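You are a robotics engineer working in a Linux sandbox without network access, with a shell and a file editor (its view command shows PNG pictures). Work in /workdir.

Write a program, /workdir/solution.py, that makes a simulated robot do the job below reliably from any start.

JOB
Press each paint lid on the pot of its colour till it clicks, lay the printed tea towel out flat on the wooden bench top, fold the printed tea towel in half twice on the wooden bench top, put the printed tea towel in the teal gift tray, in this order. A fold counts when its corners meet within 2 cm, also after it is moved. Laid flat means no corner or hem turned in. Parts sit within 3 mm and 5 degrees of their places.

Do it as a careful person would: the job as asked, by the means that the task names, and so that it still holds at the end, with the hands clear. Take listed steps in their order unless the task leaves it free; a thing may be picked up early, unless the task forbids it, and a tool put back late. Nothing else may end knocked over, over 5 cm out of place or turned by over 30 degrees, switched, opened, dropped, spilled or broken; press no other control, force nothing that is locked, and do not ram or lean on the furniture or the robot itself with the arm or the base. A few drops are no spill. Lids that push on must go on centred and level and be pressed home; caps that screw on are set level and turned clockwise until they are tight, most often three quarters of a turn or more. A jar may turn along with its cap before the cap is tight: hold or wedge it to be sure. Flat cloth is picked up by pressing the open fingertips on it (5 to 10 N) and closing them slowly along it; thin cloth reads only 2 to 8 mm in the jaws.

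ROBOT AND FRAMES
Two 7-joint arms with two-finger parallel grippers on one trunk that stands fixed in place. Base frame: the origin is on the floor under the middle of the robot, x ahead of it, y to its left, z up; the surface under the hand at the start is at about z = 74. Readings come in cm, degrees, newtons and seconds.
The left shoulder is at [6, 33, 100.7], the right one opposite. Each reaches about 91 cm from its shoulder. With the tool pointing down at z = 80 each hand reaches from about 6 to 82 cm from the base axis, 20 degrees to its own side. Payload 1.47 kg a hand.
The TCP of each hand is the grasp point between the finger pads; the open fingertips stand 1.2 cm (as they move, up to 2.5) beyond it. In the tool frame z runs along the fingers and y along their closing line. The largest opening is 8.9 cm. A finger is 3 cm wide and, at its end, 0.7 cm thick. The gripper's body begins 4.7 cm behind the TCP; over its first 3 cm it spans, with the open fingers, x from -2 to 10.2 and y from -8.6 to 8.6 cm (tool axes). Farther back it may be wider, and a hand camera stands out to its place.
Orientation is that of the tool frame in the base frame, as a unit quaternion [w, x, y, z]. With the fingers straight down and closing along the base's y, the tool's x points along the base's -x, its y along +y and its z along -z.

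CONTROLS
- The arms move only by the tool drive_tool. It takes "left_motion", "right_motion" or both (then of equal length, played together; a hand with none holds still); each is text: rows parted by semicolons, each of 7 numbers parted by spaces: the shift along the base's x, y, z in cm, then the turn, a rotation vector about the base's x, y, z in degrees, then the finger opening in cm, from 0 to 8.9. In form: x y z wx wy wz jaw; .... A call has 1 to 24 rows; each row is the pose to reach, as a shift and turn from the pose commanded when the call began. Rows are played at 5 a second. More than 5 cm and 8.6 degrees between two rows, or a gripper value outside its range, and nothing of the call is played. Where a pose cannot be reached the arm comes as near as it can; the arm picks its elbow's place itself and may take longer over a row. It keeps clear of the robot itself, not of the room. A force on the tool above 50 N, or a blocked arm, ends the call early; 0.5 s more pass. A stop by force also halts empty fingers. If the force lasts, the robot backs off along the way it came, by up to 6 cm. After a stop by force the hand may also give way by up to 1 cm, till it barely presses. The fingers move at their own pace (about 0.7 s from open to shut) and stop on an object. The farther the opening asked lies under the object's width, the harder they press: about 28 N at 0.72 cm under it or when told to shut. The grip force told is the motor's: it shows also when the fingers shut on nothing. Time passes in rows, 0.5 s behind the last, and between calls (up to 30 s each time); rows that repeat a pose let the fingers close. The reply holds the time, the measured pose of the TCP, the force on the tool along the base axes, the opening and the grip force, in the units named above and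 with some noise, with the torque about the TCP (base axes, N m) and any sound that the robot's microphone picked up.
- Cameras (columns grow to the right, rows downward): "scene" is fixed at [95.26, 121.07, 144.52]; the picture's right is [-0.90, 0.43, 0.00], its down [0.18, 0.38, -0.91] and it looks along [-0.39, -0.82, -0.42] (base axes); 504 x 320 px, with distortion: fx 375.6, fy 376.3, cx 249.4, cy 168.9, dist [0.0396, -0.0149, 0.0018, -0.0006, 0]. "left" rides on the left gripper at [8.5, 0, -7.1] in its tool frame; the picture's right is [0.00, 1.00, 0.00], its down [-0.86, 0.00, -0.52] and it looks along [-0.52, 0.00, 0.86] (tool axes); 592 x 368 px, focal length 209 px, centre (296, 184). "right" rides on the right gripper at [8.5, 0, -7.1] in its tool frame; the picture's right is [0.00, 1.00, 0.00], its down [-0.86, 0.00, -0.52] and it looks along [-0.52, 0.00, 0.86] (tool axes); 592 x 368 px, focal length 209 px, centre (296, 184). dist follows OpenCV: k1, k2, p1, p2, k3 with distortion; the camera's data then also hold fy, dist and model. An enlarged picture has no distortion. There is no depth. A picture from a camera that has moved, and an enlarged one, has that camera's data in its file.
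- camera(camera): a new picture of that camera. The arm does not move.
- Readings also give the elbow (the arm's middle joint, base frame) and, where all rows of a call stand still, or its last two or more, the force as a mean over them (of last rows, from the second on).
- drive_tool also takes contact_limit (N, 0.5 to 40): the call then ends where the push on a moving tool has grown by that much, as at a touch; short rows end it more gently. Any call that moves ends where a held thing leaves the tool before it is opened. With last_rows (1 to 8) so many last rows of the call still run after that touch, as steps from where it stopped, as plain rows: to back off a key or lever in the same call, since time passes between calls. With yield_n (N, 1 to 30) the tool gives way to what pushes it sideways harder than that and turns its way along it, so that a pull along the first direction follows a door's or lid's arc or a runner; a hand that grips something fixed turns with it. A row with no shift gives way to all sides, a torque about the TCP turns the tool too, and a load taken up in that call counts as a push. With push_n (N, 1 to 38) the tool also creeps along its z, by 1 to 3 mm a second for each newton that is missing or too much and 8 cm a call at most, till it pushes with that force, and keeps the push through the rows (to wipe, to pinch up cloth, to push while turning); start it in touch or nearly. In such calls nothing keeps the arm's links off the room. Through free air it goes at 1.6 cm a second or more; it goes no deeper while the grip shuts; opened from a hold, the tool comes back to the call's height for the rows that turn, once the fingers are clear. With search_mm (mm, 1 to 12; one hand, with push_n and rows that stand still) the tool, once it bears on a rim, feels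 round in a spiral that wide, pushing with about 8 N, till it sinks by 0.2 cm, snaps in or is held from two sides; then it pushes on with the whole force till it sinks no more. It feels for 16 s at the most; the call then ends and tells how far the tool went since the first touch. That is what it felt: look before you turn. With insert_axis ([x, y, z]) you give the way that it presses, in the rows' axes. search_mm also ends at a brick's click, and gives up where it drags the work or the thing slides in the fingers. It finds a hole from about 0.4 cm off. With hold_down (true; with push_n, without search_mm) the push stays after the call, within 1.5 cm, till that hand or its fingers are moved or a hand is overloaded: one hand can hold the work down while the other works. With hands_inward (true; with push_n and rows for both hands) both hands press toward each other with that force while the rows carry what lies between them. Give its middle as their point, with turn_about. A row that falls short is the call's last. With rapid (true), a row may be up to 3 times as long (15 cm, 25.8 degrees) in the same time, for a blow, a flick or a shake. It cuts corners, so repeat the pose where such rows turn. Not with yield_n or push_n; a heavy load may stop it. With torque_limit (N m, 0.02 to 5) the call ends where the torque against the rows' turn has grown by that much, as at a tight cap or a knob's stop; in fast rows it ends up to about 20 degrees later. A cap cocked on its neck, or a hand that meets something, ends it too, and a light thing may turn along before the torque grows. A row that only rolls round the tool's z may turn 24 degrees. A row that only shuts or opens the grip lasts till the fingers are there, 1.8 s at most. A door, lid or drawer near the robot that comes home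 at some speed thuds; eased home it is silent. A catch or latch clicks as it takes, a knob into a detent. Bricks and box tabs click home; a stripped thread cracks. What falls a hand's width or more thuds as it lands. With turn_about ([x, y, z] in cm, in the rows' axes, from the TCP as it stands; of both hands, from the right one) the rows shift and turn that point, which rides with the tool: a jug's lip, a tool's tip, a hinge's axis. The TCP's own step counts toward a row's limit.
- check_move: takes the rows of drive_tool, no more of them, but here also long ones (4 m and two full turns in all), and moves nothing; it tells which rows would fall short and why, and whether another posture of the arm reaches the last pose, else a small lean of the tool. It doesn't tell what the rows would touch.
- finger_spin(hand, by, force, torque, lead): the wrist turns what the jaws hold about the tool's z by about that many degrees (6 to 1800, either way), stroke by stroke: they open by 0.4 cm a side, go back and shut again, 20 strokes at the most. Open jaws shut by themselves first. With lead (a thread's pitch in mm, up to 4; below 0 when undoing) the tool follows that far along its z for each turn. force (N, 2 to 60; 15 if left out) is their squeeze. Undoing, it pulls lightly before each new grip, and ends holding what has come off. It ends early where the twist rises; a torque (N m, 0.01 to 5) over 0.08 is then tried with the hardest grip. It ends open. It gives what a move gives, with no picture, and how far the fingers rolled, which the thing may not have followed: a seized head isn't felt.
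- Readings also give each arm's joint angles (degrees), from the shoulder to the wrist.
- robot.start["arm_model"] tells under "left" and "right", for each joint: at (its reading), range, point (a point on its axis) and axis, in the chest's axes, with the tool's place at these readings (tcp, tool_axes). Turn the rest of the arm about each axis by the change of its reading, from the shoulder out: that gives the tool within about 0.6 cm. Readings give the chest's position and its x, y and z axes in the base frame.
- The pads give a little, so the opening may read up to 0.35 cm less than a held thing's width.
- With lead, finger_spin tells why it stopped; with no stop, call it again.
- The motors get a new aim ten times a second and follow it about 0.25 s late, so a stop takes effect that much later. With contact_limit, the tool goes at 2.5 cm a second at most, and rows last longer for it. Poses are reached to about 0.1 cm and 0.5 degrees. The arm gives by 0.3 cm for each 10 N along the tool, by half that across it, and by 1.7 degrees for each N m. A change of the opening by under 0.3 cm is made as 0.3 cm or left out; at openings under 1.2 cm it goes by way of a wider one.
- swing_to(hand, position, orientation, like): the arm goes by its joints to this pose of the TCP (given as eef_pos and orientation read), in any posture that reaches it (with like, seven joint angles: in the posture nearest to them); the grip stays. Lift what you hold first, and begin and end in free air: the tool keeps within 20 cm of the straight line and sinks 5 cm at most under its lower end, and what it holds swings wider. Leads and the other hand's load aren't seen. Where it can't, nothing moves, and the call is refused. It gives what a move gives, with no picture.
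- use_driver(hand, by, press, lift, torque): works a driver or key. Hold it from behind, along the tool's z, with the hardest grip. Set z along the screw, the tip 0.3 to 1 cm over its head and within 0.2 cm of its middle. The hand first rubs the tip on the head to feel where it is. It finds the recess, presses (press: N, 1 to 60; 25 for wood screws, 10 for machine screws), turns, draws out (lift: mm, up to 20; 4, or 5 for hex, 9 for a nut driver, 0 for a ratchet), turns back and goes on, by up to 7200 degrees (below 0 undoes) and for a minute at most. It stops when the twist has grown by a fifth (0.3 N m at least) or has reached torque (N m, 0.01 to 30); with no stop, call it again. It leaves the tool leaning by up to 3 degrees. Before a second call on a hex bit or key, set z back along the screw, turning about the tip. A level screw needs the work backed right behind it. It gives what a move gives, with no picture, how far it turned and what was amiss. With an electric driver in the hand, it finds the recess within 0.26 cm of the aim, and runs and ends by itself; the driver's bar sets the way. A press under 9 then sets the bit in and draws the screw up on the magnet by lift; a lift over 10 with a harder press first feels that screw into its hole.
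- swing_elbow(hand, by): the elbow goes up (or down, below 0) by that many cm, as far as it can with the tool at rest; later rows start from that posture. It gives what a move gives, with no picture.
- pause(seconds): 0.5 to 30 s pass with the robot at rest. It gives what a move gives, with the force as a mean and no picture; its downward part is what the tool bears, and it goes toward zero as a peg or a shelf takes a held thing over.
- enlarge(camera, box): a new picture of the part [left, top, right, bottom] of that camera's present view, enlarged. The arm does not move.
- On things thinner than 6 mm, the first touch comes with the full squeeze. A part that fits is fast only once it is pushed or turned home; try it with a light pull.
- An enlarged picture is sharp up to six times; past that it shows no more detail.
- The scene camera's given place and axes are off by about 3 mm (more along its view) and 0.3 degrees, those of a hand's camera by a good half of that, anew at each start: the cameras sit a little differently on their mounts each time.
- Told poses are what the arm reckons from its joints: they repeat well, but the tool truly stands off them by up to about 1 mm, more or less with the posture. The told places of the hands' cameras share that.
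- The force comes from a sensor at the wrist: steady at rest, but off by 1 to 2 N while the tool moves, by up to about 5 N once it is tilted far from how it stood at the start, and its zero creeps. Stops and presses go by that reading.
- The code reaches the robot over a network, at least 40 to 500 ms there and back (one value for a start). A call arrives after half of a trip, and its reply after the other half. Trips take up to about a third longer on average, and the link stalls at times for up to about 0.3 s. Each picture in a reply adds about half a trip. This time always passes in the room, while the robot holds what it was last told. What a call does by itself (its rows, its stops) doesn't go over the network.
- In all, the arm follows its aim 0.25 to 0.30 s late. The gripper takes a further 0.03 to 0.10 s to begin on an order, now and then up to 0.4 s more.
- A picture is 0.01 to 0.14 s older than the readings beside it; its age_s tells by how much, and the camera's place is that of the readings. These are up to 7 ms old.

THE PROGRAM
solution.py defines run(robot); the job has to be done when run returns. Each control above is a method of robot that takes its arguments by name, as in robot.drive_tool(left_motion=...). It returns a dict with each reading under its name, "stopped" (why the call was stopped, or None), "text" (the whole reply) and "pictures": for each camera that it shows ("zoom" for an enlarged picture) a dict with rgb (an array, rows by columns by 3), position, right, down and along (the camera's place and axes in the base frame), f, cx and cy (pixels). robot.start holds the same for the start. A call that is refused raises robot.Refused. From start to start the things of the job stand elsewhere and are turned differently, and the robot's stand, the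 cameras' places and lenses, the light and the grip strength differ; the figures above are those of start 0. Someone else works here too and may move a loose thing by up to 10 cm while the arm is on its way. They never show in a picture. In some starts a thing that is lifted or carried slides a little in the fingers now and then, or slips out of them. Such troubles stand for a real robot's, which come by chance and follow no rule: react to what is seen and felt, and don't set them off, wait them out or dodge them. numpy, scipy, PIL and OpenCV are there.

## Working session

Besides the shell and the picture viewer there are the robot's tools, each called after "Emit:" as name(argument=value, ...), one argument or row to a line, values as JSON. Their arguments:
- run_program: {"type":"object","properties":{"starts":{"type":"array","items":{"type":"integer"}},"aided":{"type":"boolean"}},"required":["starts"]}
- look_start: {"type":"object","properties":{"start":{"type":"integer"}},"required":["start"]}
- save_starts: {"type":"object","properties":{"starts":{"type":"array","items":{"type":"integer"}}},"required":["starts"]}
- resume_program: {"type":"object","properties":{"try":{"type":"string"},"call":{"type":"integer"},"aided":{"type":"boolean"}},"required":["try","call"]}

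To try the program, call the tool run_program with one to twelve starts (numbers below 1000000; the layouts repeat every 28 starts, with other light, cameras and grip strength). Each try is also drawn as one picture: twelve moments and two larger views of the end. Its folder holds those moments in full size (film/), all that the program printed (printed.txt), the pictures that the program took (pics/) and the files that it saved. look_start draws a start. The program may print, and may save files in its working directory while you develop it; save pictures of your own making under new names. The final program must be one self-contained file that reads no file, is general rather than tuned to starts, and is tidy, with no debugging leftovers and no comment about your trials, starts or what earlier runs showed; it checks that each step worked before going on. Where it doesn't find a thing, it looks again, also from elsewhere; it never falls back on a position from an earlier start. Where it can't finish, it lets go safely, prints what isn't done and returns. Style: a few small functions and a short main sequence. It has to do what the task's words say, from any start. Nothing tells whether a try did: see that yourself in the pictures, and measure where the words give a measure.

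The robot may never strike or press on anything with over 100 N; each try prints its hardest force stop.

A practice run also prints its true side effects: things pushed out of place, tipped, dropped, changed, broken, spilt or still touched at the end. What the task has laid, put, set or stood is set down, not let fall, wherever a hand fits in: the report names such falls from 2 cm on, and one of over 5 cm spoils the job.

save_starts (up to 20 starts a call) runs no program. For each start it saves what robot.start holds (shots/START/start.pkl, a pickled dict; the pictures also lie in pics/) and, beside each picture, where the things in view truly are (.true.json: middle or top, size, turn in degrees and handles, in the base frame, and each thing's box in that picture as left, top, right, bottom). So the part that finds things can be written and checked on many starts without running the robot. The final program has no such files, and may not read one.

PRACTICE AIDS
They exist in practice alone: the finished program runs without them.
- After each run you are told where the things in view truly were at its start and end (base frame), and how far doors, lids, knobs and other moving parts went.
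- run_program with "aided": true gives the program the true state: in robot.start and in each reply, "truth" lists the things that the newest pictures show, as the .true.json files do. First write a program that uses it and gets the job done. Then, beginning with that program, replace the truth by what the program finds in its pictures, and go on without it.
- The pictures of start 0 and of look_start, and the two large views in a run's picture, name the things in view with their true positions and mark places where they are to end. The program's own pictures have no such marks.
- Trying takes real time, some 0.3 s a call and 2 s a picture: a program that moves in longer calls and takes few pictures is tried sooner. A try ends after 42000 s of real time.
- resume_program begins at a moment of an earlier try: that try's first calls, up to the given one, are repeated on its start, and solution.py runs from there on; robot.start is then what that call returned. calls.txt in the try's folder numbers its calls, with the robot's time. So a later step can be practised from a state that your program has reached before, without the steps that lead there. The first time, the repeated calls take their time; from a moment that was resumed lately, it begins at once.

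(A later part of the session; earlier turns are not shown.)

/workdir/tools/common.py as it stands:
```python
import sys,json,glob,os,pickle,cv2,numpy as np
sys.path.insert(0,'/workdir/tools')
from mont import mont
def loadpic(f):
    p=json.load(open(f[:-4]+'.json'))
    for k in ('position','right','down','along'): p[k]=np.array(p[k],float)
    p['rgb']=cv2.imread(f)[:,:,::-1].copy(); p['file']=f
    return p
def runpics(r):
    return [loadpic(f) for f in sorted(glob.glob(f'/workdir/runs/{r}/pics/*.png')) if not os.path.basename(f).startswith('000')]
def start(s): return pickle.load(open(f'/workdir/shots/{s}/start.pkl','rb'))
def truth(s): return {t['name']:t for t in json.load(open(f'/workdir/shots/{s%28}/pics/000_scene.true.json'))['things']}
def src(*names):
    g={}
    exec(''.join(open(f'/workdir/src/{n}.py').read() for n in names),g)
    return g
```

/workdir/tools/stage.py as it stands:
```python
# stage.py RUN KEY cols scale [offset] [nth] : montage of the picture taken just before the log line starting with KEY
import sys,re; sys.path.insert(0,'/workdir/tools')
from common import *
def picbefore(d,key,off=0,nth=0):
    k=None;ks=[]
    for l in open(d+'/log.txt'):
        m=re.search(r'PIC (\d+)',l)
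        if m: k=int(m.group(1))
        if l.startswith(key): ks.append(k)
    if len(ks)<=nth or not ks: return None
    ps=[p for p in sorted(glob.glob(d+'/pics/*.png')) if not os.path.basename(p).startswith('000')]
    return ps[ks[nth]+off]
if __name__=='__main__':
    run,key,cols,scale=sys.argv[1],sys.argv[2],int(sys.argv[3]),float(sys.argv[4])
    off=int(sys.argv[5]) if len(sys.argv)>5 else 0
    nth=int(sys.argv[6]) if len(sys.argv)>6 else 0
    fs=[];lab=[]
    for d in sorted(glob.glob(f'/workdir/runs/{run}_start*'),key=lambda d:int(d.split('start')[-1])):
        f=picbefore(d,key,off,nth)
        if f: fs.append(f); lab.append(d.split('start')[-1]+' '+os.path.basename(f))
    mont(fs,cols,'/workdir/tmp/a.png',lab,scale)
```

```bash
cd /workdir; cat src/lids.py; ls runs | tail -30; for s in 57 60 76 81 30 43; do echo == $s; grep -n -B3 "VIEW_flat" runs/021_start$s/log.txt | cut -c1-330; done
```

```text
LID_HAND = "right"
PAINT_VIEWS = [pose((38, -46), 114, 340), pose((60, -46), 110, 180), pose((45, -68), 108, 250), pose((45, -25), 108, 250), pose((50, -55), 100, 100)]
CLOSE_UP = (176, 115, 416, 264)


class PaintSet:
    """Where the pots and the loose lids were last seen."""

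    def __init__(self, bot):
        self.bot, self.pots, self.lids, self.shut = bot, {}, {}, set()
        self.views = itertools.cycle(PAINT_VIEWS)

    def survey(self, colours):
        for view in itertools.islice(self.views, len(PAINT_VIEWS)):
            self.bot.shift(LID_HAND, (0, 0, max(0, 88 - self.bot.pose(LID_HAND)[2])))
            self.bot.go(LID_HAND, reachable(LID_HAND, view))
            pic = self.bot.look(LID_HAND)
            open_pots = spot_pots(pic)
            self.pots.update(open_pots)
            for colour, lid in spot_lids(pic).items():
                raised = locate(pic, project(pic, lid), POT_TOP)
                if all(norm(raised[:2] - pot) > 2.5 for pot in self.pots.values()):
                    self.lids[colour] = lid
                elif colour not in open_pots:
                    self.lids.setdefault(colour, raised)
            if all(c in self.pots and c in self.lids for c in colours):
                return True
        return False

    def yaw(self):
        """The hand's turn that closes the fingers along the rows of pots."""
        xy = np.array(list(self.pots.values()))
        gaps = [heading(a - b) for a, b in itertools.combinations(xy, 2) if norm(a - b) < 6.3]
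        return np.median([nearest_turn(g, 180, 90) for g in gaps or [0]])


def upright(xy, z, yaw):
    return reachable(LID_HAND, pose(xy, z, yaw), 64.7)


def holds_lid(bot):
    return 3.7 < bot.width(LID_HAND) < 4.35


def finger_room(pic, lid):
    """The turn at which the fingers come down on the plainest ground."""
    plan = Plan(pic, lid[2] - LID_HEIGHT / 2, lid[:2] - 5, lid[:2] + 5, 0.2)
    offset, colour = plan.xy - lid[:2], lab(plan.rgb)
    ground = np.median(colour[abs(norm(offset) - 3.3) < 0.4], 0)

    def clutter(yaw):
        under = (abs(offset @ toward(yaw)) < 1.8) & (abs(abs(offset @ toward(yaw + 90)) - 3.5) < 0.65)
        return max(np.percentile(norm(colour[under] - ground), 95), 9) + abs(yaw - 180) / 30
    return min(range(90, 271, 10), key=clutter)


def fetch_lid(bot, colour, near, yaw):
    bot.go(LID_HAND, upright(near, near[2] + 7.5, yaw), jaw=5.4)
    pic = bot.look(LID_HAND, CLOSE_UP)
    lid, quality = fit_lid(pic, colour, vec(*near, 0, 0), (0.7, 0.7, 0.5, 13, 13))
    log("LIDFIT", colour, lid, quality, TRUTH.get(colour + " paint lid"))
    if quality < 0.42:
        raise Setback("the lid is not where it was")
    yaw = finger_room(pic, lid) if norm(lid[3:]) < 9 else nearest_turn(heading(lid[3:]), 180, 180)
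    bot.go(LID_HAND, upright(lid, lid[2] + 5, yaw))
    bot.go(LID_HAND, upright(lid, lid[2] - 0.9, yaw), step=0.45, contact_limit=3.5)
    depth = lid[2] - bot.pose(LID_HAND)[2]
    if depth > -0.1:
        bot.shift(LID_HAND, (0, 0, np.clip(depth - 0.35, 0.05, 0.5)))
        bot.fingers([LID_HAND], 0)
    if not holds_lid(bot):
        bot.fingers([LID_HAND], 5.4)
        raise Setback("the fingers did not get the lid")
    bot.go(LID_HAND, upright(lid, max(POT_TOP, lid[2]) + 2.5, yaw), step=3)


def seating_pose(bot, colour, paints):
    """Sees lid and pot in one picture; returns the pose that has the lid on the pot's neck."""
    for last in (False, True):
        bot.go(LID_HAND, upright(paints.pots[colour], POT_TOP + 7, paints.yaw()))
        if not holds_lid(bot):
            raise Setback("the lid slipped out")
        pic, hand = bot.look(LID_HAND, CLOSE_UP), bot.pose(LID_HAND)
        rim, quality = fit_rim(pic, paints.pots[colour])
        paint = colour_at(Plan(pic, rim[2], rim[:2] - 1.2, rim[:2] + 1.2, 0.1), (12, 12))
        log("RIMFIT", colour, rim, quality, paint)
        if quality > 0.45 and paint in (colour, "black"):
            break
        if last or not paints.survey([colour]):
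            raise Setback("the pot is not to be seen")
    paints.pots[colour] = rim[:2]
    lid, quality = fit_lid(pic, colour, vec(*advance(hand, -0.3)[:3], 0, 0), (0.3, 0.3, 0.3, 10, 10))
    log("INHAND", colour, lid - hand[[0, 1, 2, 4, 5]], quality, TRUTH.get(colour + " paint lid"))
    if quality < 0.35 or norm(lid[3:]) > 9:
        raise Setback("the lid sits askew in the fingers")
    goal = hand[:3] + rim[:3] - lid[:3]
    return upright(goal, goal[2] - 0.1, hand[3])


def set_lid(bot, goal):
    above = goal + vec(0, 0, 1.0, 0, 0, 0)
    bot.go(LID_HAND, goal + vec(0, 0, 2.5, 0, 0, 0), goal + vec(0, 0, 1.3, 0, 0, 0), above, step=2.5)
    bot.settle(LID_HAND, above)
    bot.go(LID_HAND, goal, step=0.1, contact_limit=3)
    log("SET", bot.pose(LID_HAND) - goal)
    if bot.pose(LID_HAND)[2] > goal[2] + 0.35:
        bot.fingers([LID_HAND], 0, 0, push_n=6, search_mm=2.5)
    bot.fingers([LID_HAND], 4.7)
    bot.shift(LID_HAND, (0, 0, 2.5), step=1.3)


def press_lid(bot):
    """Presses with the shut fingertips, harder step by step and without side force, till the lid clicks."""
    bot.fingers([LID_HAND], 0)
    bot.go(LID_HAND, upright(bot.pose(LID_HAND), POT_TOP + 2.2, bot.pose(LID_HAND)[3]))
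    zero = bot.force(LID_HAND)
    bot.shift(LID_HAND, (0, 0, -2), step=0.25, contact_limit=4)
    clicked = bot.heard("snap", "click")
    while not clicked and bot.force(LID_HAND)[2] < 40 and bot.pose(LID_HAND)[2] > POT_TOP:
        bot.shift(LID_HAND, (*(bot.force(LID_HAND) - zero)[:2] / 40, -0.3))
        clicked = bot.heard("snap", "click")
    bot.shift(LID_HAND, (0, 0, 4), step=2)
    return clicked


def lay_aside(bot, paints):
    """Sets the held lid down on bare bench, where it lies level."""
    spot = np.mean(list(paints.pots.values()), 0) + (-3, 17)
    while any(norm(spot - lid[:2]) < 8 for lid in paints.lids.values()):
        spot[1] += 2
    bot.go(LID_HAND, upright(spot, POT_TOP + 5, 180))
    bot.go(LID_HAND, upright(spot, TOP, 180), step=0.45, contact_limit=5)
    bot.fingers([LID_HAND], 4.5, 5.4)


def shut_pot(bot, paints, colour, yaw):
    if not (colour in paints.pots and colour in paints.lids or paints.survey([colour])):
        raise Setback("lid or pot not found")
    fetch_lid(bot, colour, paints.lids[colour], yaw)
    set_lid(bot, seating_pose(bot, colour, paints))
    paints.lids[colour] = vec(*paints.pots[colour], POT_TOP)
    if press_lid(bot):
        paints.shut.add(colour)


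def shut_pots(bot):
    """Returns the colours whose pots are still open."""
    paints = PaintSet(bot)
    paints.survey(COLOURS)
    for colour in sorted(COLOURS, key=lambda c: paints.pots.get(c, [99])[0]):
        for yaw in (180, 180, 260, 100, 220, 140):
            try:
                shut_pot(bot, paints, colour, yaw)
            except Setback as trouble:
                log("SETBACK", colour, trouble)
                paints.lids.pop(colour, None)
                if holds_lid(bot):
                    lay_aside(bot, paints)
            if colour in paints.shut:
                break
    return set(COLOURS) - paints.shut
013_start13
013_start18
013_start2
013_start20
013_start24
013_start25
013_start27
013_start32
013_start4
013_start53
013_start7
014_start24
015_start24
016_start24
017_start24
018_start24
019_start24
020_start24
021_start23
021_start30
021_start41
021_start43
021_start52
021_start55
021_start57
021_start60
021_start63
021_start74
021_start76
021_start81
== 57
8-#5 [29] PIC 1 left [[81.7, 43.6, 74.1], [74.3, 42.7, 74.1], [78.6, 38.8, 74.8], [80.2, 42.9, 75.3]] 0.21 80.3
9-TRAYSEEN [45.23, 27.47] [22.44, 29.76] 1.74 [44.8, 27.6, 74.4] -88.0
10-#6 [31] PIC 2 right [[81.7, 43.6, 74.1], [74.3, 42.7, 74.1], [78.6, 38.8, 74.8], [80.2, 42.9, 75.3]] 0.21 80.3
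11:VIEW_flat 0 False 0 0.22 [([65.7, 33.6], np.float64(0.92))] TW (81.7 43.6 0.1) (74.3 42.7 0.1) (78.6 38.8 0.8) (80.2 42.9 1.3) xy 7.5 xyz 7.5 open 0.21 top 6.3
--
74-#57 [1519] PIC 11 left [[36.1, -30.2, 74.4], [35.7, 4.9, 74.1], [81.2, 5.1, 74.8], [84.4, -27.8, 75.2]] 0.97 75.7
75-TRAYSEEN [45.19, 27.5] [22.47, 29.78] 1.79 [44.8, 27.6, 74.4] -88.0
76-#58 [1522] PIC 12 right [[36.1, -30.2, 74.4], [35.7, 4.9, 74.1], [81.2, 5.1, 74.8], [84.4, -27.8, 75.2]] 0.97 75.7
77:VIEW_flat 1 True 2 1.03 [([35.0, 5.4], np.float64(0.0)), ([35.1, -30.1], np.float64(0.0)), ([84.6, -28.1], np.float64(0.0))] TW (36.1 -30.2 0.4) (35.7 4.9 0.1) (81.2 5.1 0.8) (84.4 -27.8 1.2) xy 58.7 xyz 58.7 open 0.97 top 1.7
== 60
8-#5 [34] PIC 1 left [[72.5, 37.9, 74.1], [65.1, 37.4, 74.1], [69.1, 33.1, 74.7], [71.0, 37.3, 75.3]] 0.21 80.4
9-TRAYSEEN [41.08, 24.36] [29.78, 22.16] 86.47 [40.8, 24.3, 74.4] -94.0
10-#6 [37] PIC 2 right [[72.5, 37.9, 74.1], [65.1, 37.4, 74.1], [69.1, 33.1, 74.7], [71.0, 37.3, 75.3]] 0.21 80.4
11:VIEW_flat 0 False 0 0.34 [([55.9, 28.3], np.float64(0.44))] TW (72.5 37.9 0.1) (65.1 37.4 0.1) (69.1 33.1 0.7) (71.0 37.3 1.3) xy 7.4 xyz 7.4 open 0.21 top 6.4
--
74-#57 [1635] PIC 11 left [[29.1, -31.3, 74.1], [31.6, 3.8, 74.1], [80.7, 1.3, 74.6], [78.8, -32.5, 74.1]] 0.99 75.0
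75-TRAYSEEN [41.09, 24.33] [29.74, 22.13] 86.5 [40.8, 24.3, 74.4] -94.0
76-#58 [1638] PIC 12 right [[29.1, -31.3, 74.1], [31.6, 3.8, 74.1], [80.7, 1.3, 74.6], [78.8, -32.5, 74.1]] 0.99 75.0
77:VIEW_flat 1 True 2 1.04 [([28.8, -30.6], np.float64(0.0)), ([31.4, 4.4], np.float64(0.0)), ([78.9, -32.1], np.float64(0.0)), ([80.9, 2.2], np.float64(0.08))] TW (29.1 -31.3 0.1) (31.6 3.8 0.1) (80.7 1.3 0.6) (78.8 -32.5 0.1) xy 61.0 xyz 61.0 open 0.99 top 1.0
== 76
8-#5 [28] PIC 1 left [[67.8, 36.0, 74.1], [60.4, 36.1, 74.1], [64.1, 31.7, 74.8], [66.2, 35.6, 75.3]] 0.21 80.3
9-TRAYSEEN [35.05, 30.43] [29.5, 21.58] 88.83 [34.6, 30.4, 74.4] -91.0
10-#6 [30] PIC 2 right [[67.8, 36.0, 74.1], [60.4, 36.1, 74.1], [64.1, 31.7, 74.8], [66.2, 35.6, 75.3]] 0.21 80.3
11:VIEW_flat 0 False 0 0.23 [([50.2, 26.6], np.float64(0.74))] TW (67.8 36.0 0.1) (60.4 36.1 0.1) (64.1 31.7 0.8) (66.2 35.6 1.3) xy 7.4 xyz 7.4 open 0.21 top 6.3
--
76-#59 [1355] PIC 11 left [[26.2, -26.1, 74.2], [26.6, 8.7, 74.1], [74.8, 9.5, 74.8], [75.4, -24.9, 74.6]] 0.99 75.2
77-TRAYSEEN [35.11, 30.38] [29.48, 21.58] 88.62 [34.6, 30.4, 74.4] -91.0
78-#60 [1357] PIC 12 right [[26.2, -26.1, 74.2], [26.6, 8.7, 74.1], [74.8, 9.5, 74.8], [75.4, -24.9, 74.6]] 0.99 75.2
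79:VIEW_flat 1 True 2 1.05 [([25.5, -26.4], np.float64(0.0)), ([25.7, 9.1], np.float64(0.0)), ([75.6, -25.4], np.float64(0.0)), ([75.2, 9.2], np.float64(0.17))] TW (26.2 -26.1 0.2) (26.6 8.7 0.1) (74.8 9.5 0.8) (75.4 -24.9 0.6) xy 60.2 xyz 60.2 open 0.99 top 1.2
== 81
8-#5 [31] PIC 1 left [[81.1, 53.1, 74.1], [73.6, 52.7, 74.1], [77.7, 48.5, 74.8], [79.5, 52.5, 75.3]] 0.21 80.3
9-TRAYSEEN [44.91, 37.49] [22.48, 29.82] 1.55 [44.9, 37.5, 74.4] -88.0
10-#6 [34] PIC 2 right [[81.1, 53.1, 74.1], [73.6, 52.7, 74.1], [77.7, 48.5, 74.8], [79.5, 52.5, 75.3]] 0.21 80.3
11:VIEW_flat 0 False 0 0.3 [] TW (81.1 53.1 0.1) (73.6 52.7 0.1) (77.7 48.5 0.8) (79.5 52.5 1.3) xy 7.5 xyz 7.5 open 0.21 top 6.3
--
75-#58 [1665] PIC 11 left [[33.6, -18.1, 74.1], [34.7, 17.3, 74.1], [83.9, 16.1, 74.8], [82.5, -17.6, 75.2]] 1.0 75.4
76-TRAYSEEN [44.92, 37.48] [22.49, 29.84] 1.47 [44.9, 37.5, 74.4] -88.0
77-#59 [1670] PIC 12 right [[33.6, -18.1, 74.1], [34.7, 17.3, 74.1], [83.9, 16.1, 74.8], [82.5, -17.6, 75.2]] 1.0 75.4
78:VIEW_flat 1 True 2 1.06 [([33.0, -17.8], np.float64(0.0)), ([34.1, 17.9], np.float64(0.0)), ([83.3, -18.1], np.float64(0.0)), ([84.2, 17.1], np.float64(0.0))] TW (33.6 -18.1 0.1) (34.7 17.3 0.1) (83.9 16.1 0.8) (82.5 -17.6 1.2) xy 60.8 xyz 60.8 open 1.0 top 1.4
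== 30
69-#58 [439] PIC 6 left [[70.3, 28.4, 74.1], [63.1, 30.4, 74.1], [65.6, 25.1, 74.8], [68.6, 28.4, 75.2]] 0.21 80.3
70-TRAYSEEN [36.05, 16.47] [29.61, 21.79] 88.3 [36.3, 16.3, 74.4] -92.0
71-#59 [443] PIC 7 right [[70.3, 28.4, 74.1], [63.1, 30.4, 74.1], [65.6, 25.1, 74.8], [68.6, 28.4, 75.2]] 0.21 80.3
72:VIEW_flat 0 False 0 0.35 [([51.3, 25.0], np.float64(0.92))] TW (70.3 28.4 0.1) (63.1 30.4 0.1) (65.6 25.1 0.8) (68.6 28.4 1.2) xy 7.5 xyz 7.5 open 0.21 top 6.3
--
138-#113 [1969] PIC 16 left [[26.8, -41.3, 75.2], [26.6, -6.0, 74.1], [74.7, -5.5, 74.8], [75.7, -39.6, 75.2]] 0.97 75.5
139-TRAYSEEN [36.06, 16.43] [29.55, 21.78] 88.29 [36.3, 16.3, 74.4] -92.0
140-#114 [1973] PIC 17 right [[26.8, -41.3, 75.2], [26.6, -6.0, 74.1], [74.7, -5.5, 74.8], [75.7, -39.6, 75.2]] 0.97 75.5
141:VIEW_flat 1 True 2 1.02 [([25.9, -41.1], np.float64(0.0)), ([26.5, -6.0], np.float64(0.0)), ([76.0, -40.4], np.float64(0.0)), ([75.1, -5.9], np.float64(0.41))] TW (26.8 -41.3 1.2) (26.6 -6.0 0.1) (74.7 -5.5 0.8) (75.7 -39.6 1.2) xy 59.8 xyz 59.8 open 0.97 top 1.5
== 43
38-#31 [279] PIC 4 left [[76.7, 54.6, 74.1], [69.4, 55.4, 74.1], [72.6, 50.6, 74.8], [75.1, 54.3, 75.3]] 0.21 80.3
39-TRAYSEEN [40.93, 42.28] [29.68, 22.18] 89.05 [41.2, 42.2, 74.4] -91.0
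40-#32 [283] PIC 5 right [[76.7, 54.6, 74.1], [69.4, 55.4, 74.1], [72.6, 50.6, 74.8], [75.1, 54.3, 75.3]] 0.21 80.3
41:VIEW_flat 0 False 0 0.22 [([58.6, 47.0], np.float64(0.24))] TW (76.7 54.6 0.1) (69.4 55.4 0.1) (72.6 50.6 0.8) (75.1 54.3 1.3) xy 7.3 xyz 7.3 open 0.21 top 6.3
--
108-#87 [1817] PIC 14 left [[28.8, -16.4, 74.1], [30.3, 18.6, 74.1], [78.5, 17.3, 74.1], [78.3, -17.0, 74.6]] 0.99 75.1
109-TRAYSEEN [40.93, 42.26] [29.7, 22.2] 89.01 [41.2, 42.2, 74.4] -91.0
110-#88 [1820] PIC 15 right [[28.8, -16.4, 74.1], [30.3, 18.6, 74.1], [78.5, 17.3, 74.1], [78.3, -17.0, 74.6]] 0.99 75.1
111:VIEW_flat 1 True 2 1.03 [([28.4, -16.7], np.float64(0.0)), ([30.6, 18.2], np.float64(0.0)), ([78.7, -17.7], np.float64(0.0)), ([79.0, 16.6], np.float64(0.37))] TW (28.8 -16.4 0.1) (30.3 18.6 0.1) (78.5 17.3 0.1) (78.3 -17.0 0.6) xy 60.0 xyz 60.0 open 0.99 top 1.1
```

```bash
cd /workdir; cat tools/lg.sh; grep -h "HELD 2" runs/013_*/log.txt | cut -c1-200; for s in 52 23 63 74 41 55; do echo == $s; tools/lg.sh 021_start$s "VIEW_flat|TIP|EARS|SETBACK|NOTE|FETCHED|Z_corner" 210; done
```

```text
#!/bin/sh
# lg.sh RUN_startS [regex]: notes of a try without the move lines
grep -vE "^(#[0-9]+ \[[0-9]+\] (t=|PIC)|TRAYSEEN|Z_)" /workdir/runs/$1/log.txt | grep -E "${2:-.}" | sed 's/np.float64//g; s/TW //; s/\], \[/ | /g; s/[][,]//g' | cut -c1-${3:-200}
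HELD 2 True 0.29 0.19 TW [[58.0, 2.0, 82.0], [59.4, -26.3, 74.1], [58.7, -26.4, 75.1], [56.6, 2.0, 83.4]] 0.43 top 83.4
HELD 2 True 0.35 0.29 TW [[56.5, -16.9, 74.8], [53.0, 11.6, 80.4], [53.6, 10.6, 82.3], [55.7, -16.5, 75.6]] 0.44 top 83.3
HELD 2 True 0.35 0.94 TW [[54.0, -39.0, 76.0], [53.3, -11.0, 82.7], [54.5, -11.1, 80.8], [54.6, -39.0, 75.1]] 0.42 top 83.2
HELD 2 True 0.61 0.32 TW [[55.1, 4.1, 82.8], [56.5, -25.2, 74.1], [56.8, -24.8, 74.1], [54.3, 3.8, 81.4]] 0.43 top 82.8
HELD 2 True 0.23 0.2 TW [[56.3, -29.7, 74.7], [55.5, -0.6, 81.7], [54.1, -0.5, 82.4], [55.6, -28.7, 74.5]] 0.47 top 82.4
HELD 2 True 0.23 1.16 TW [[58.5, -17.6, 75.9], [58.8, 10.4, 83.5], [58.1, 10.7, 81.9], [58.3, -17.8, 74.6]] 0.43 top 83.5
HELD 2 True 0.19 0.59 TW [[57.5, -29.0, 75.9], [58.4, 0.0, 81.8], [55.4, 5.7, 74.1], [57.8, -28.6, 74.9]] 0.45 top 82.8
HELD 2 False 0.2 0.6 TW [[54.9, -30.7, 75.6], [54.5, -2.1, 81.9], [52.1, 3.9, 74.1], [55.1, -30.9, 74.1]] 0.46 top 83.1
HELD 2 True 0.28 0.48 TW [[54.5, -30.5, 75.5], [54.7, -2.7, 82.6], [54.2, -2.6, 80.9], [54.6, -30.7, 74.1]] 0.42 top 82.6
HELD 2 True 0.68 0.68 TW [[55.8, -43.1, 75.5], [53.5, -15.6, 82.7], [53.5, -15.2, 80.5], [55.6, -43.2, 74.1]] 0.42 top 82.7
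== 52
VIEW_flat 0 False 0 0.36 (51.5 29.8 (0.54)) (67.9 40.7 0.1) (60.5 40.2 0.1) (64.6 36.1 0.8) (66.4 40.2 1.3) xy 7.4 xyz 7.4 open 0.21 top 6.3
FETCHED (38.9 9.6 1.7) (49.0 2.6 0.2) (66.9 9.7 0.4) (50.5 15.5 0.1) xy 28.0 xyz 28.0 open 0.28 top 6.2
TIP 3.0 46.57 (49.7 -23.6 (0.22)) 0.36 3.4 19.9 39.9 34.3 40.4 31.9 2.7 18.4
EARS 54.68 -5.27 27.63 (55.2 -5.6 (0.0) -11) 40.3 33.8 1.9 27.9 43.3 20.3 27.0 0.3
NOTE U32.1/5.4/0.04
VIEW_flat 1 False 1 0.76 (28.5 -18.2 (0.0)) (35.6 5.6 (0.97)) (28.9 -18.1 0.2) (38.2 2.9 0.1) (76.3 7.2 1.4) (74.5 -25.9 0.1) xy 53.7 xyz 53.7 open 0.72 top 2.8
TIP 3.0 50.63  0.15 4.4 27.9 41.3 38.0 42.1 20.2 5.9 7.3
EARS 43.38 5.32 14.45  38.7 18.9 4.1 14.1 40.9 13.3 12.5 2.7
SETBACK the fingers did not get the corner 'flatten' 'take_ear'
VIEW_flat 0 False 0 0.3  (26.3 -31.8 0.1) (42.5 -7.0 3.3) (31.9 10.7 0.4) (41.9 3.1 0.2) xy 42.9 xyz 42.9 open 0.29 top 3.9
TIP 3.0 42.33 (44.0 1.2 (0.0)) 0.24 4.6 21.8 41.8 23.4 40.7 26.9 1.1 21.1
EARS 53.42 -6.2 26.93  34.4 25.4 1.5 26.0 36.0 11.3 28.7 3.7
NOTE U28.2/10.1/-0.18
VIEW_flat 1 False 2 1.03 (24.2 -28.8 (0.0)) (26.1 6.0 (0.0)) (75.3 4.6 (0.11)) (24.6 -28.8 0.1) (26.4 5.9 0.1) (75.4 4.1 0.1) (69.9 -25.4 0.5) xy 60.5 xyz 60.5 open 0.99 top 1.4
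VIEW_flat 2 True 2 1.06 (26.7 -27.7 (0.0)) (26.4 7.6 (0.0)) (76.2 -28.0 (0.0)) (76.0 6.9 (0.0)) (75.1 -27.9 1.6) (74.9 6.9 1.6) (27.0 7.3 1.3) (28.0 -26.0 3.0) xy 59.6 xyz 59.6 open 1.0 top 3.0
== 23
VIEW_flat 0 False 0 0.23 (60.4 45.1 (0.83)) (79.6 48.8 0.1) (72.4 50.7 0.1) (74.9 45.4 0.8) (77.9 48.8 1.3) xy 7.4 xyz 7.4 open 0.21 top 6.3
FETCHED (56.2 -1.2 0.1) (60.5 5.8 3.4) (68.0 20.0 1.3) (59.3 20.3 0.1) xy 24.3 xyz 24.3 open 0.34 top 5.5
TIP 3.0 51.8 (35.2 -13.9 (0.39)) 0.23 2.2 21.9 39.6 31.6 37.7 29.0 0.6 11.3
EARS 55.29 13.4 18.2 (65.8 -16.5 (0.36) 20) 34.3 41.3 1.2 8.8 39.7 31.7 19.1 11.5
SETBACK the fingers did not get the corner 'flatten' 'take_ear'
VIEW_flat 0 False 0 0.46 (33.4 17.6 (0.41)) (35.5 -21.0 0.1) (65.8 -16.5 0.9) (33.7 17.0 0.1) (44.7 9.8 0.7) xy 46.4 xyz 46.4 open 0.45 top 3.5
TIP 3.0 54.71  0.2 43.2 36.2 2.7 21.4 0.1 11.9 40.6 30.9
EARS 67.09 4.99 31.44 (67.3 5.5 (0.0) -6) 0.2 32.1 36.6 43.6 32.0 0.4 40.3 23.4
NOTE U33.3/3.6/-0.01
VIEW_flat 1 False 2 0.99 (34.7 -18.0 (0.0)) (38.1 17.6 (0.0)) (83.8 -19.2 (0.5)) (84.1 14.1 1.8) (83.7 -19.8 0.1) (34.8 -18.2 0.1) (38.2 17.0 0.1) xy 58.9 xyz 59.0 open 0.95 top 2.4
VIEW_flat 2 True 2 1.05 (35.0 -18.8 (0.0)) (34.4 16.3 (0.0)) (84.3 15.6 (0.0)) (84.2 -19.5 (0.04)) (35.1 15.7 0.2) (35.7 -19.4 1.5) (83.4 -19.3 1.6) (83.7 14.2 0.9) xy 59.6 xyz 59.7 open 1.0 top 1.6
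== 63
VIEW_flat 0 False 0 0.23  (73.3 24.9 0.1) (66.0 23.2 0.1) (70.7 19.8 0.8) (71.8 24.1 1.3) xy 7.5 xyz 7.5 open 0.21 top 6.3
FETCHED (48.5 -19.5 0.3) (59.7 -21.9 0.3) (74.9 -10.7 0.8) (56.6 -8.8 1.4) xy 27.8 xyz 27.8 open 0.3 top 5.6
TIP 3.0 55.63 (29.0 -30.7 (0.0)) 0.2 3.3 27.6 45.7 42.4 43.7 30.3 0.6 21.6
EARS 57.22 -14.87 24.71 (57.5 -14.7 (0.0) -4) 37.7 21.6 1.7 25.3 39.7 15.0 23.5 0.4
NOTE U30.7/5.7/0.13
VIEW_flat 1 False 1 0.88 (29.1 -36.3 (0.0)) (36.3 -3.0 (0.0)) (79.2 -37.9 (0.0)) (29.6 -36.7 0.1) (36.6 -3.8 0.1) (82.2 -8.9 0.2) (79.1 -37.9 0.5) xy 59.5 xyz 59.5 open 0.84 top 2.4
TIP 3.0 54.91  0.15 2.5 22.5 46.0 36.9 46.1 28.0 0.6 10.0
EARS 57.83 -17.01 25.94  44.4 27.4 1.7 26.5 45.1 18.4 27.2 0.6
EARS 57.63 -17.21 25.81  44.1 27.2 1.7 26.3 44.4 17.8 27.1 0.3
NOTE U31.8/5.0/-0.09
VIEW_flat 2 False 2 0.81 (30.4 -38.3 (0.0)) (80.4 -39.0 (0.0)) (35.6 -10.6 (0.24)) (30.9 -38.4 0.3) (36.5 -18.8 0.8) (78.4 -5.8 0.1) (80.5 -38.8 0.4) xy 57.6 xyz 57.6 open 0.77 top 2.7
SETBACK stopped in row 4 (right hand): the held thing left the tool; the commanded pose is now the measured one 'flatten' 'comb_out' 'carry'
VIEW_flat 0 False 0 0.41  (58.7 -11.5 0.1) (68.3 -9.2 0.1) (24.4 -6.9 -0.1) (21.2 -0.7 -8.8) xy 47.9 xyz 48.7 open 0.35 top 6.4
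TIP 3.0 43.24 (42.1 -28.6 (0.28)) 0.35 36.7 36.6 7.5 15.9 0.6 12.7 33.9 36.9
EARS 50.67 -16.13 17.67  1.1 13.5 31.1 33.2 17.8 5.0 32.0 32.8
SETBACK the fingers did not get the corner 'flatten' 'take_ear'
== 74
VIEW_flat 0 False 0 0.33  (79.5 23.3 0.1) (72.5 25.7 0.1) (74.6 20.3 0.8) (77.9 23.4 1.2) xy 7.4 xyz 7.4 open 0.21 top 6.3
FETCHED (55.5 -11.6 0.1) (59.6 -15.7 3.3) (68.8 -3.6 1.7) (59.7 -5.8 1.4) xy 15.5 xyz 15.6 open 0.24 top 5.6
TIP 3.0 38.71 (62.1 -16.2 (0.0)) (52.9 -38.5 (0.49)) 0.48 2.2 4.0 37.3 27.4 34.0 38.4 11.2 14.6
TIP 3.0 47.0  1.12 39.1 39.2 14.4 12.7 2.3 0.3 37.8 29.6
EARS 45.63 -8.4 8.1  6.3 0.8 38.8 30.5 6.2 8.6 39.5 31.7
SETBACK the fingers did not get the corner 'flatten' 'take_ear'
VIEW_flat 0 False 0 0.37 (44.2 -2.5 (0.87)) (41.9 -4.8 0.1) (39.5 -6.9 0.2) (50.6 -47.6 0.1) (48.1 -39.9 2.2) xy 43.7 xyz 43.7 open 0.38 top 4.4
TIP 3.0 38.22  0.32 34.4 35.3 11.5 6.0 1.0 0.9 32.0 29.6
TIP 3.0 49.52 (46.0 -45.2 (0.17)) (62.5 -42.7 (0.47)) 0.24 1.8 16.3 42.2 30.7 40.7 28.7 0.6 20.3
EARS 54.04 -9.88 16.0  40.1 26.2 2.2 9.9 44.8 25.4 14.9 8.9
SETBACK the fingers did not get the corner 'flatten' 'take_ear'
== 41
VIEW_flat 0 False 0 0.23  (66.8 48.2 0.1) (59.8 46.1 0.1) (64.6 43.0 0.8) (65.5 47.3 1.3) xy 7.3 xyz 7.3 open 0.21 top 6.3
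FETCHED (42.8 0.8 0.5) (52.3 5.0 0.1) (62.8 20.1 1.2) (49.3 15.7 1.0) xy 27.8 xyz 27.8 open 0.29 top 6.6
TIP 3.0 45.74 (39.9 -20.2 (0.0)) (56.0 -18.0 (0.14)) 0.16 6.2 22.6 38.4 27.5 45.6 21.2 10.4 22.9
EARS 50.02 7.42 22.33  42.5 43.8 10.6 10.1 42.7 25.9 14.7 13.7
EARS 51.82 3.22 25.67  42.5 43.8 10.4 10.1 40.5 21.4 18.7 17.5
EARS 53.22 -1.18 29.12 (58.8 -17.5 (0.85) -309) 42.5 43.9 10.3 10.1 38.5 17.0 22.4 21.5
NOTE U33.3/2.6/0.03
VIEW_flat 1 False 0 0.8  (37.8 -21.2 0.1) (68.1 -17.8 0.1) (70.4 13.7 0.1) (57.9 24.0 0.1) xy 49.5 xyz 49.5 open 0.75 top 3.7
TIP 3.0 52.0 (35.7 -14.8 (0.0)) 0.24 1.9 17.5 41.0 31.7 39.7 33.4 0.2 10.9
EARS 51.96 -2.82 29.71  37.8 43.4 0.6 7.2 32.7 15.2 29.7 24.5
NOTE U32.1/6.5/0.00
VIEW_flat 2 False 0 0.84 (42.0 17.2 (0.0)) (40.6 -31.8 0.2) (63.3 -24.9 0.1) (75.1 14.4 1.5) (42.0 16.8 0.1) xy 57.7 xyz 57.7 open 0.85 top 2.0
TIP 3.0 44.48 (33.9 -9.4 (0.84)) 0.84 8.3 22.2 33.5 23.7 31.5 20.8 2.1 13.0
EARS 55.44 -10.01 34.62 (58.9 -17.9 (0.78) -297) 30.3 42.0 2.0 23.3 22.0 8.1 34.9 12.4
NOTE U33.3/-0.1/-0.01
VIEW_flat 3 False 0 0.85  (40.8 -25.8 0.4) (75.4 -23.9 1.4) (75.3 14.7 1.3) (46.9 18.5 0.1) xy 53.2 xyz 53.2 open 0.81 top 2.3
TIP 3.0 41.24  0.24 21.1 3.3 26.7 35.4 21.3 37.5 12.9 4.2
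TIP 3.0 47.67 (47.5 1.5 (0.22)) 0.88 31.4 35.8 24.6 3.5 24.7 0.5 28.2 32.4
EARS 54.23 2.09 27.42  27.6 0.6 42.6 31.1 0.2 27.3 20.9 30.8
== 55
VIEW_flat 0 False 0 0.31 (62.7 33.4 (0.25)) (80.6 41.1 0.1) (73.2 41.5 0.1) (76.7 36.9 0.8) (79.0 40.7 1.2) xy 7.4 xyz 7.4 open 0.21 top 6.3
FETCHED (57.3 -5.4 0.1) (63.2 7.5 0.1) (78.0 11.8 0.2) (64.9 6.9 0.4) xy 26.9 xyz 26.9 open 0.24 top 6.8
TIP 3.0 51.79 (37.7 -16.7 (0.0)) 0.22 2.7 22.0 41.8 28.7 39.5 26.8 0.3 15.7
EARS 58.44 -2.39 21.26  35.5 21.6 1.1 26.4 37.6 16.5 22.7 9.9
NOTE U22.4/10.2/-0.15
VIEW_flat 1 False 0 0.72 (35.7 -9.3 (0.0)) (84.8 -0.2 (0.77)) (39.0 -24.6 0.7) (36.1 -9.4 0.1) (84.7 -0.3 0.3) (74.9 -24.6 0.1) xy 51.8 xyz 51.8 open 0.69 top 2.1
TIP 3.0 43.67 (49.5 -6.3 (0.0)) (66.0 -7.1 (0.0)) (48.0 -16.7 (0.87)) 0.37 6.7 18.9 39.8 32.1 37.2 30.6 1.0 13.3
EARS 61.33 -1.82 23.81 (61.5 -1.5 (0.0) -2) 30.3 26.5 1.6 24.2 36.1 23.7 22.7 0.2
NOTE U28.6/6.5/0.12
VIEW_flat 2 False 2 0.85 (35.3 -26.5 (0.0)) (43.8 7.4 (0.0)) (85.0 -27.9 (0.0)) (35.9 -26.9 0.1) (44.2 7.2 0.1) (85.6 3.0 0.1) (85.0 -26.6 0.8) xy 58.0 xyz 58.0 open 0.81 top 2.8
VIEW_flat 3 True 2 1.05 (34.5 6.7 (0.0)) (37.0 -28.9 (0.0)) (82.1 10.4 (0.08)) (86.3 -24.6 (0.42)) (85.3 -24.8 1.7) (81.1 9.9 1.4) (34.9 6.2 0.5) (37.3 -27.9 0.4) xy 59.2 xyz 59.2 open 0.97 top 1.7
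```

```bash
cd /workdir; cat tools/mv.py; python tools/mv.py 021 23:TIP:0:0,23:EARS:0:0,74:TIP:0:2,74:EARS:0:1,55:TIP:0:0,55:EARS:0:0,41:TIP:0:1,41:EARS:0:3,52:TIP:0:0,52:EARS:0:0,63:TIP:0:0,63:EARS:0:0 4 0.8
```

```text
# mv.py RUN start:KEY[:off[:nth]],... cols scale [z] [x0 y0 x1 y1]: plan views with masks, corners, truth
import sys; sys.path.insert(0,'/workdir/tools')
from stage import *
G=src('base','geom','dev','clothsee')
def edge_of(d):
    for l in open(d+'/log.txt'):
        if l.startswith('BENCH'): return float(l.split()[3])
    return 22.3
def truth_of(f):
    d=os.path.dirname(os.path.dirname(f))
    ps=[p for p in sorted(glob.glob(d+'/pics/*.png')) if not os.path.basename(p).startswith('000')]
    t=d+'/truth%03d.json'%ps.index(f)
    return {x['name']:x for x in json.load(open(t))} if os.path.exists(t) else {}
def draw(f,z=74.2,area=((12,-55),(100,45)),edge=None,cell=0.2):
    d=os.path.dirname(os.path.dirname(f))
    pic=loadpic(f); S=G['Scene'](pic,z,((max(area[0][0],edge or edge_of(d)),area[0][1]),area[1]),cell)
    im=np.uint8(S.rgb[:,:,::-1]).copy()
    P=lambda xy:tuple(int(round(v)) for v in ((np.array(xy[:2])-S.low)/S.cell)[::-1])
    cs,_=cv2.findContours(np.uint8(S.cloth),cv2.RETR_LIST,cv2.CHAIN_APPROX_NONE); cv2.drawContours(im,cs,-1,(0,255,0),1)
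    try:
        for c in S.corners(1):
            col=(0,0,255) if c.flaw<.25 else (0,160,255)
            cv2.line(im,P(c.xy),P(c.xy+c.long*6),col,1); cv2.line(im,P(c.xy),P(c.xy+c.short*3),col,1)
    except Exception as e: print(e)
    for c in truth_of(f).get('printed tea towel',{}).get('own_corners',[]): cv2.circle(im,P(c),3,(255,0,255),1)
    return im[::-1,::-1].copy()
if __name__=='__main__':
    run,keys,cols,scale=sys.argv[1:5]
    z=float(sys.argv[5]) if len(sys.argv)>5 else 74.2
    area=((12,-55),(100,45)) if len(sys.argv)<7 else np.array(list(map(float,sys.argv[6:10]))).reshape(2,2)
    ims=[];lab=[]
    for k in keys.split(','):
        a=k.split(':'); d=f'/workdir/runs/{run}_start{a[0]}' if run!='-' else glob.glob(f'/workdir/runs/{a[0]}_*')[0]
        f=picbefore(d,a[1],*map(int,a[2:]))
        if f: ims.append(draw(f,z,area)); lab.append(k)
    mont(ims,int(cols),'/workdir/tmp/a.png',lab,float(scale))
```

View /workdir/tmp/a.png

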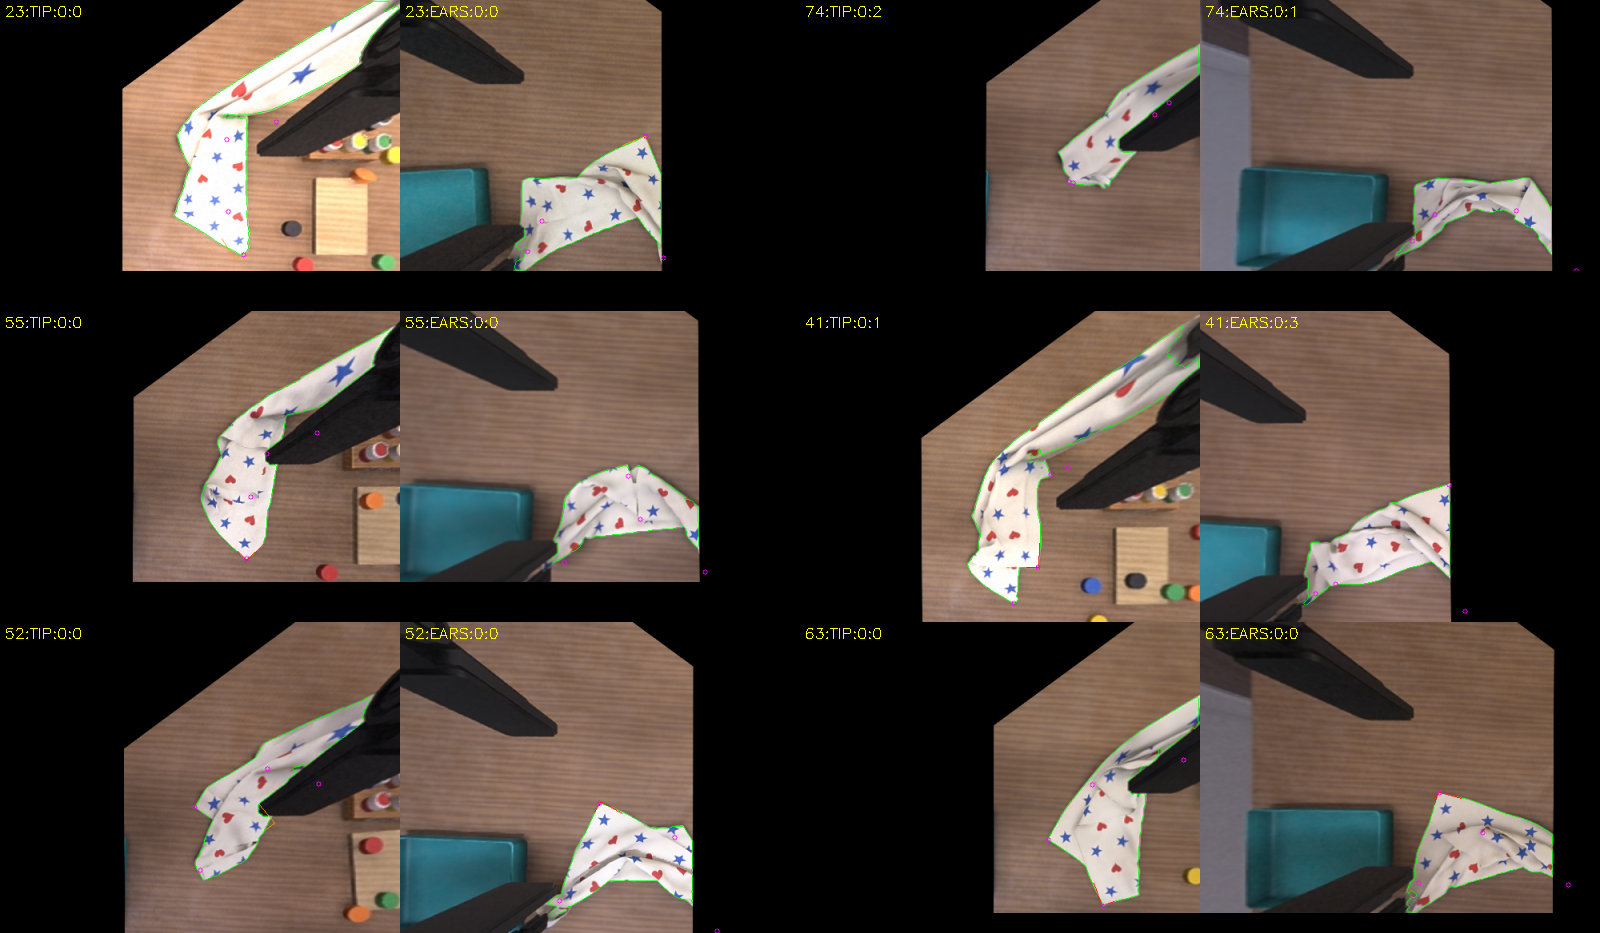

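```bash
cd /workdir; cat tools/im.py; for s in 52 63 55 41; do grep -B1 -E "^(TAUT|HANG|VIEW_flat [12]|Z_corner)" runs/021_start$s/log.txt | grep -v '^--' | cut -c1-28 | paste - - | head -12; echo; done
```

```text
# im.py cols scale RUN_startS:callnum,callnum[@l,t,r,b] ... -> tmp/a.png
import sys,glob; sys.path.insert(0,'/workdir/tools')
from common import *
ims=[];lab=[]
for a in sys.argv[3:]:
    a,*box=a.split('@'); d,ns=a.split(':')
    for n in ns.split(','):
        f=glob.glob(f'/workdir/runs/{d}/pics/{int(n):03d}_*.png')[0]
        im=cv2.imread(f)
        if box:
            l,t,r,b=map(int,box[0].split(',')); im=im[t:b,l:r]
        ims.append(im); lab.append(d[4:]+':'+n)
h=max(i.shape[0] for i in ims); w=max(i.shape[1] for i in ims)
ims=[cv2.resize(i,(w,h)) for i in ims]
mont(ims,int(sys.argv[1]),'/workdir/tmp/a.png',lab,float(sys.argv[2]))
#42 [973] PIC 6 left [166, 1	Z_corner 0.28
#53 [1324] PIC 8 right [166,	Z_corner 0.24
#59 [1414] PIC 9 scene [[26.	TAUT TW (26.1 -32.7 1.2) (39
#61 [1452] PIC 10 scene [[10	HANG TW (10.4 -16.9 6.1) (15
#67 [1594] PIC 12 right [[28	VIEW_flat 1 False 1 0.76 [([
#84 [1912] PIC 14 left [166,	Z_corner 0.28
#109 [2517] PIC 19 left [166	Z_corner 0.24
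#119 [2800] PIC 21 right [16	Z_corner 0.2
#122 [2856] PIC 22 scene [[2	TAUT TW (24.6 -28.0 0.1) (46
#124 [2900] PIC 23 scene [[1	HANG TW (12.4 -28.5 2.2) (12
#130 [3039] PIC 25 right [[2	VIEW_flat 1 False 2 1.03 [([
#141 [3215] PIC 29 scene [[1	HANG TW (16.7 -27.9 50.0) (1

#35 [875] PIC 6 left [166, 1	Z_corner 0.24
#46 [1269] PIC 8 right [166,	Z_corner 0.2
#52 [1390] PIC 9 scene [[35.	TAUT TW (35.5 -44.9 0.1) (38
#54 [1434] PIC 10 scene [[17	HANG TW (17.4 -40.0 2.2) (26
#60 [1594] PIC 12 right [[29	VIEW_flat 1 False 1 0.88 [([
#77 [1927] PIC 14 left [166,	Z_corner 0.2
#89 [2229] PIC 16 right [166	Z_corner 0.15
#98 [2444] PIC 18 right [166	Z_corner 0.2
#105 [2590] PIC 19 scene [[3	TAUT TW (35.2 -51.0 0.1) (45
#107 [2649] PIC 20 scene [[1	HANG TW (18.8 -40.2 3.0) (12
#113 [2785] PIC 22 right [[3	VIEW_flat 2 False 2 0.81 [([
#124 [2951] PIC 26 scene [[2	HANG TW (21.9 -41.1 50.4) (2

#36 [891] PIC 6 left [166, 1	Z_corner 0.18
#46 [1248] PIC 8 right [166,	Z_corner 0.41
#49 [1343] PIC 9 scene [[34.	TAUT TW (34.7 -33.2 0.6) (44
#51 [1413] PIC 10 scene [[25	HANG TW (25.5 -28.9 6.2) (25
#57 [1576] PIC 12 right [[39	VIEW_flat 1 False 0 0.72 [([
#74 [1989] PIC 14 left [166,	Z_corner 0.3
#85 [2309] PIC 16 right [166	Z_corner 0.3
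#90 [2427] PIC 17 scene [[33	TAUT TW (33.4 -22.7 0.1) (43
#92 [2481] PIC 18 scene [[21	HANG TW (21.6 -24.0 2.9) (17
#98 [2657] PIC 20 right [[35	VIEW_flat 2 False 2 0.85 [([
#109 [2805] PIC 24 scene [[2	HANG TW (26.9 -29.7 50.0) (2

#34 [796] PIC 6 left [166, 1	Z_corner 0.24
#44 [1174] PIC 8 right [166,	Z_corner 0.12
#51 [1380] PIC 10 right [166	Z_corner 0.08
#58 [1554] PIC 12 right [166	Z_corner 0.24
#65 [1655] PIC 13 scene [[27	TAUT TW (27.6 -19.3 0.1) (38
#67 [1707] PIC 14 scene [[16	HANG TW (16.2 -18.7 13.4) (2
#73 [1840] PIC 16 right [[37	VIEW_flat 1 False 0 0.8 [] T
#89 [2189] PIC 18 left [166,	Z_corner 0.2
#99 [2491] PIC 20 right [166	Z_corner 0.28
#105 [2575] PIC 21 scene [[2	TAUT TW (25.6 -23.0 0.1) (36
#107 [2616] PIC 22 scene [[8	HANG TW (8.9 -24.7 15.9) (16
#113 [2744] PIC 24 right [[4	VIEW_flat 2 False 0 0.84 [([
```

```bash
cd /workdir; python tools/im.py 3 0.88 021_start52:59,61@200,20,460,180 021_start52:67 021_start63:52,54@200,20,460,180 021_start63:60 021_start55:90,92@180,20,440,180 021_start55:98 021_start41:105,107@180,20,440,180 021_start41:113
```

```text
Traceback (most recent call last):
  File "/workdir/tools/im.py", line 8, in <module>
    f=glob.glob(f'/workdir/runs/{d}/pics/{int(n):03d}_*.png')[0]
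      ~~~~~~~~~~~~~~~~~~~~~~~~~~~~~~~~~~~~~~~~~~~~~~~~~~~~~~~^^^
IndexError: list index out of range
```

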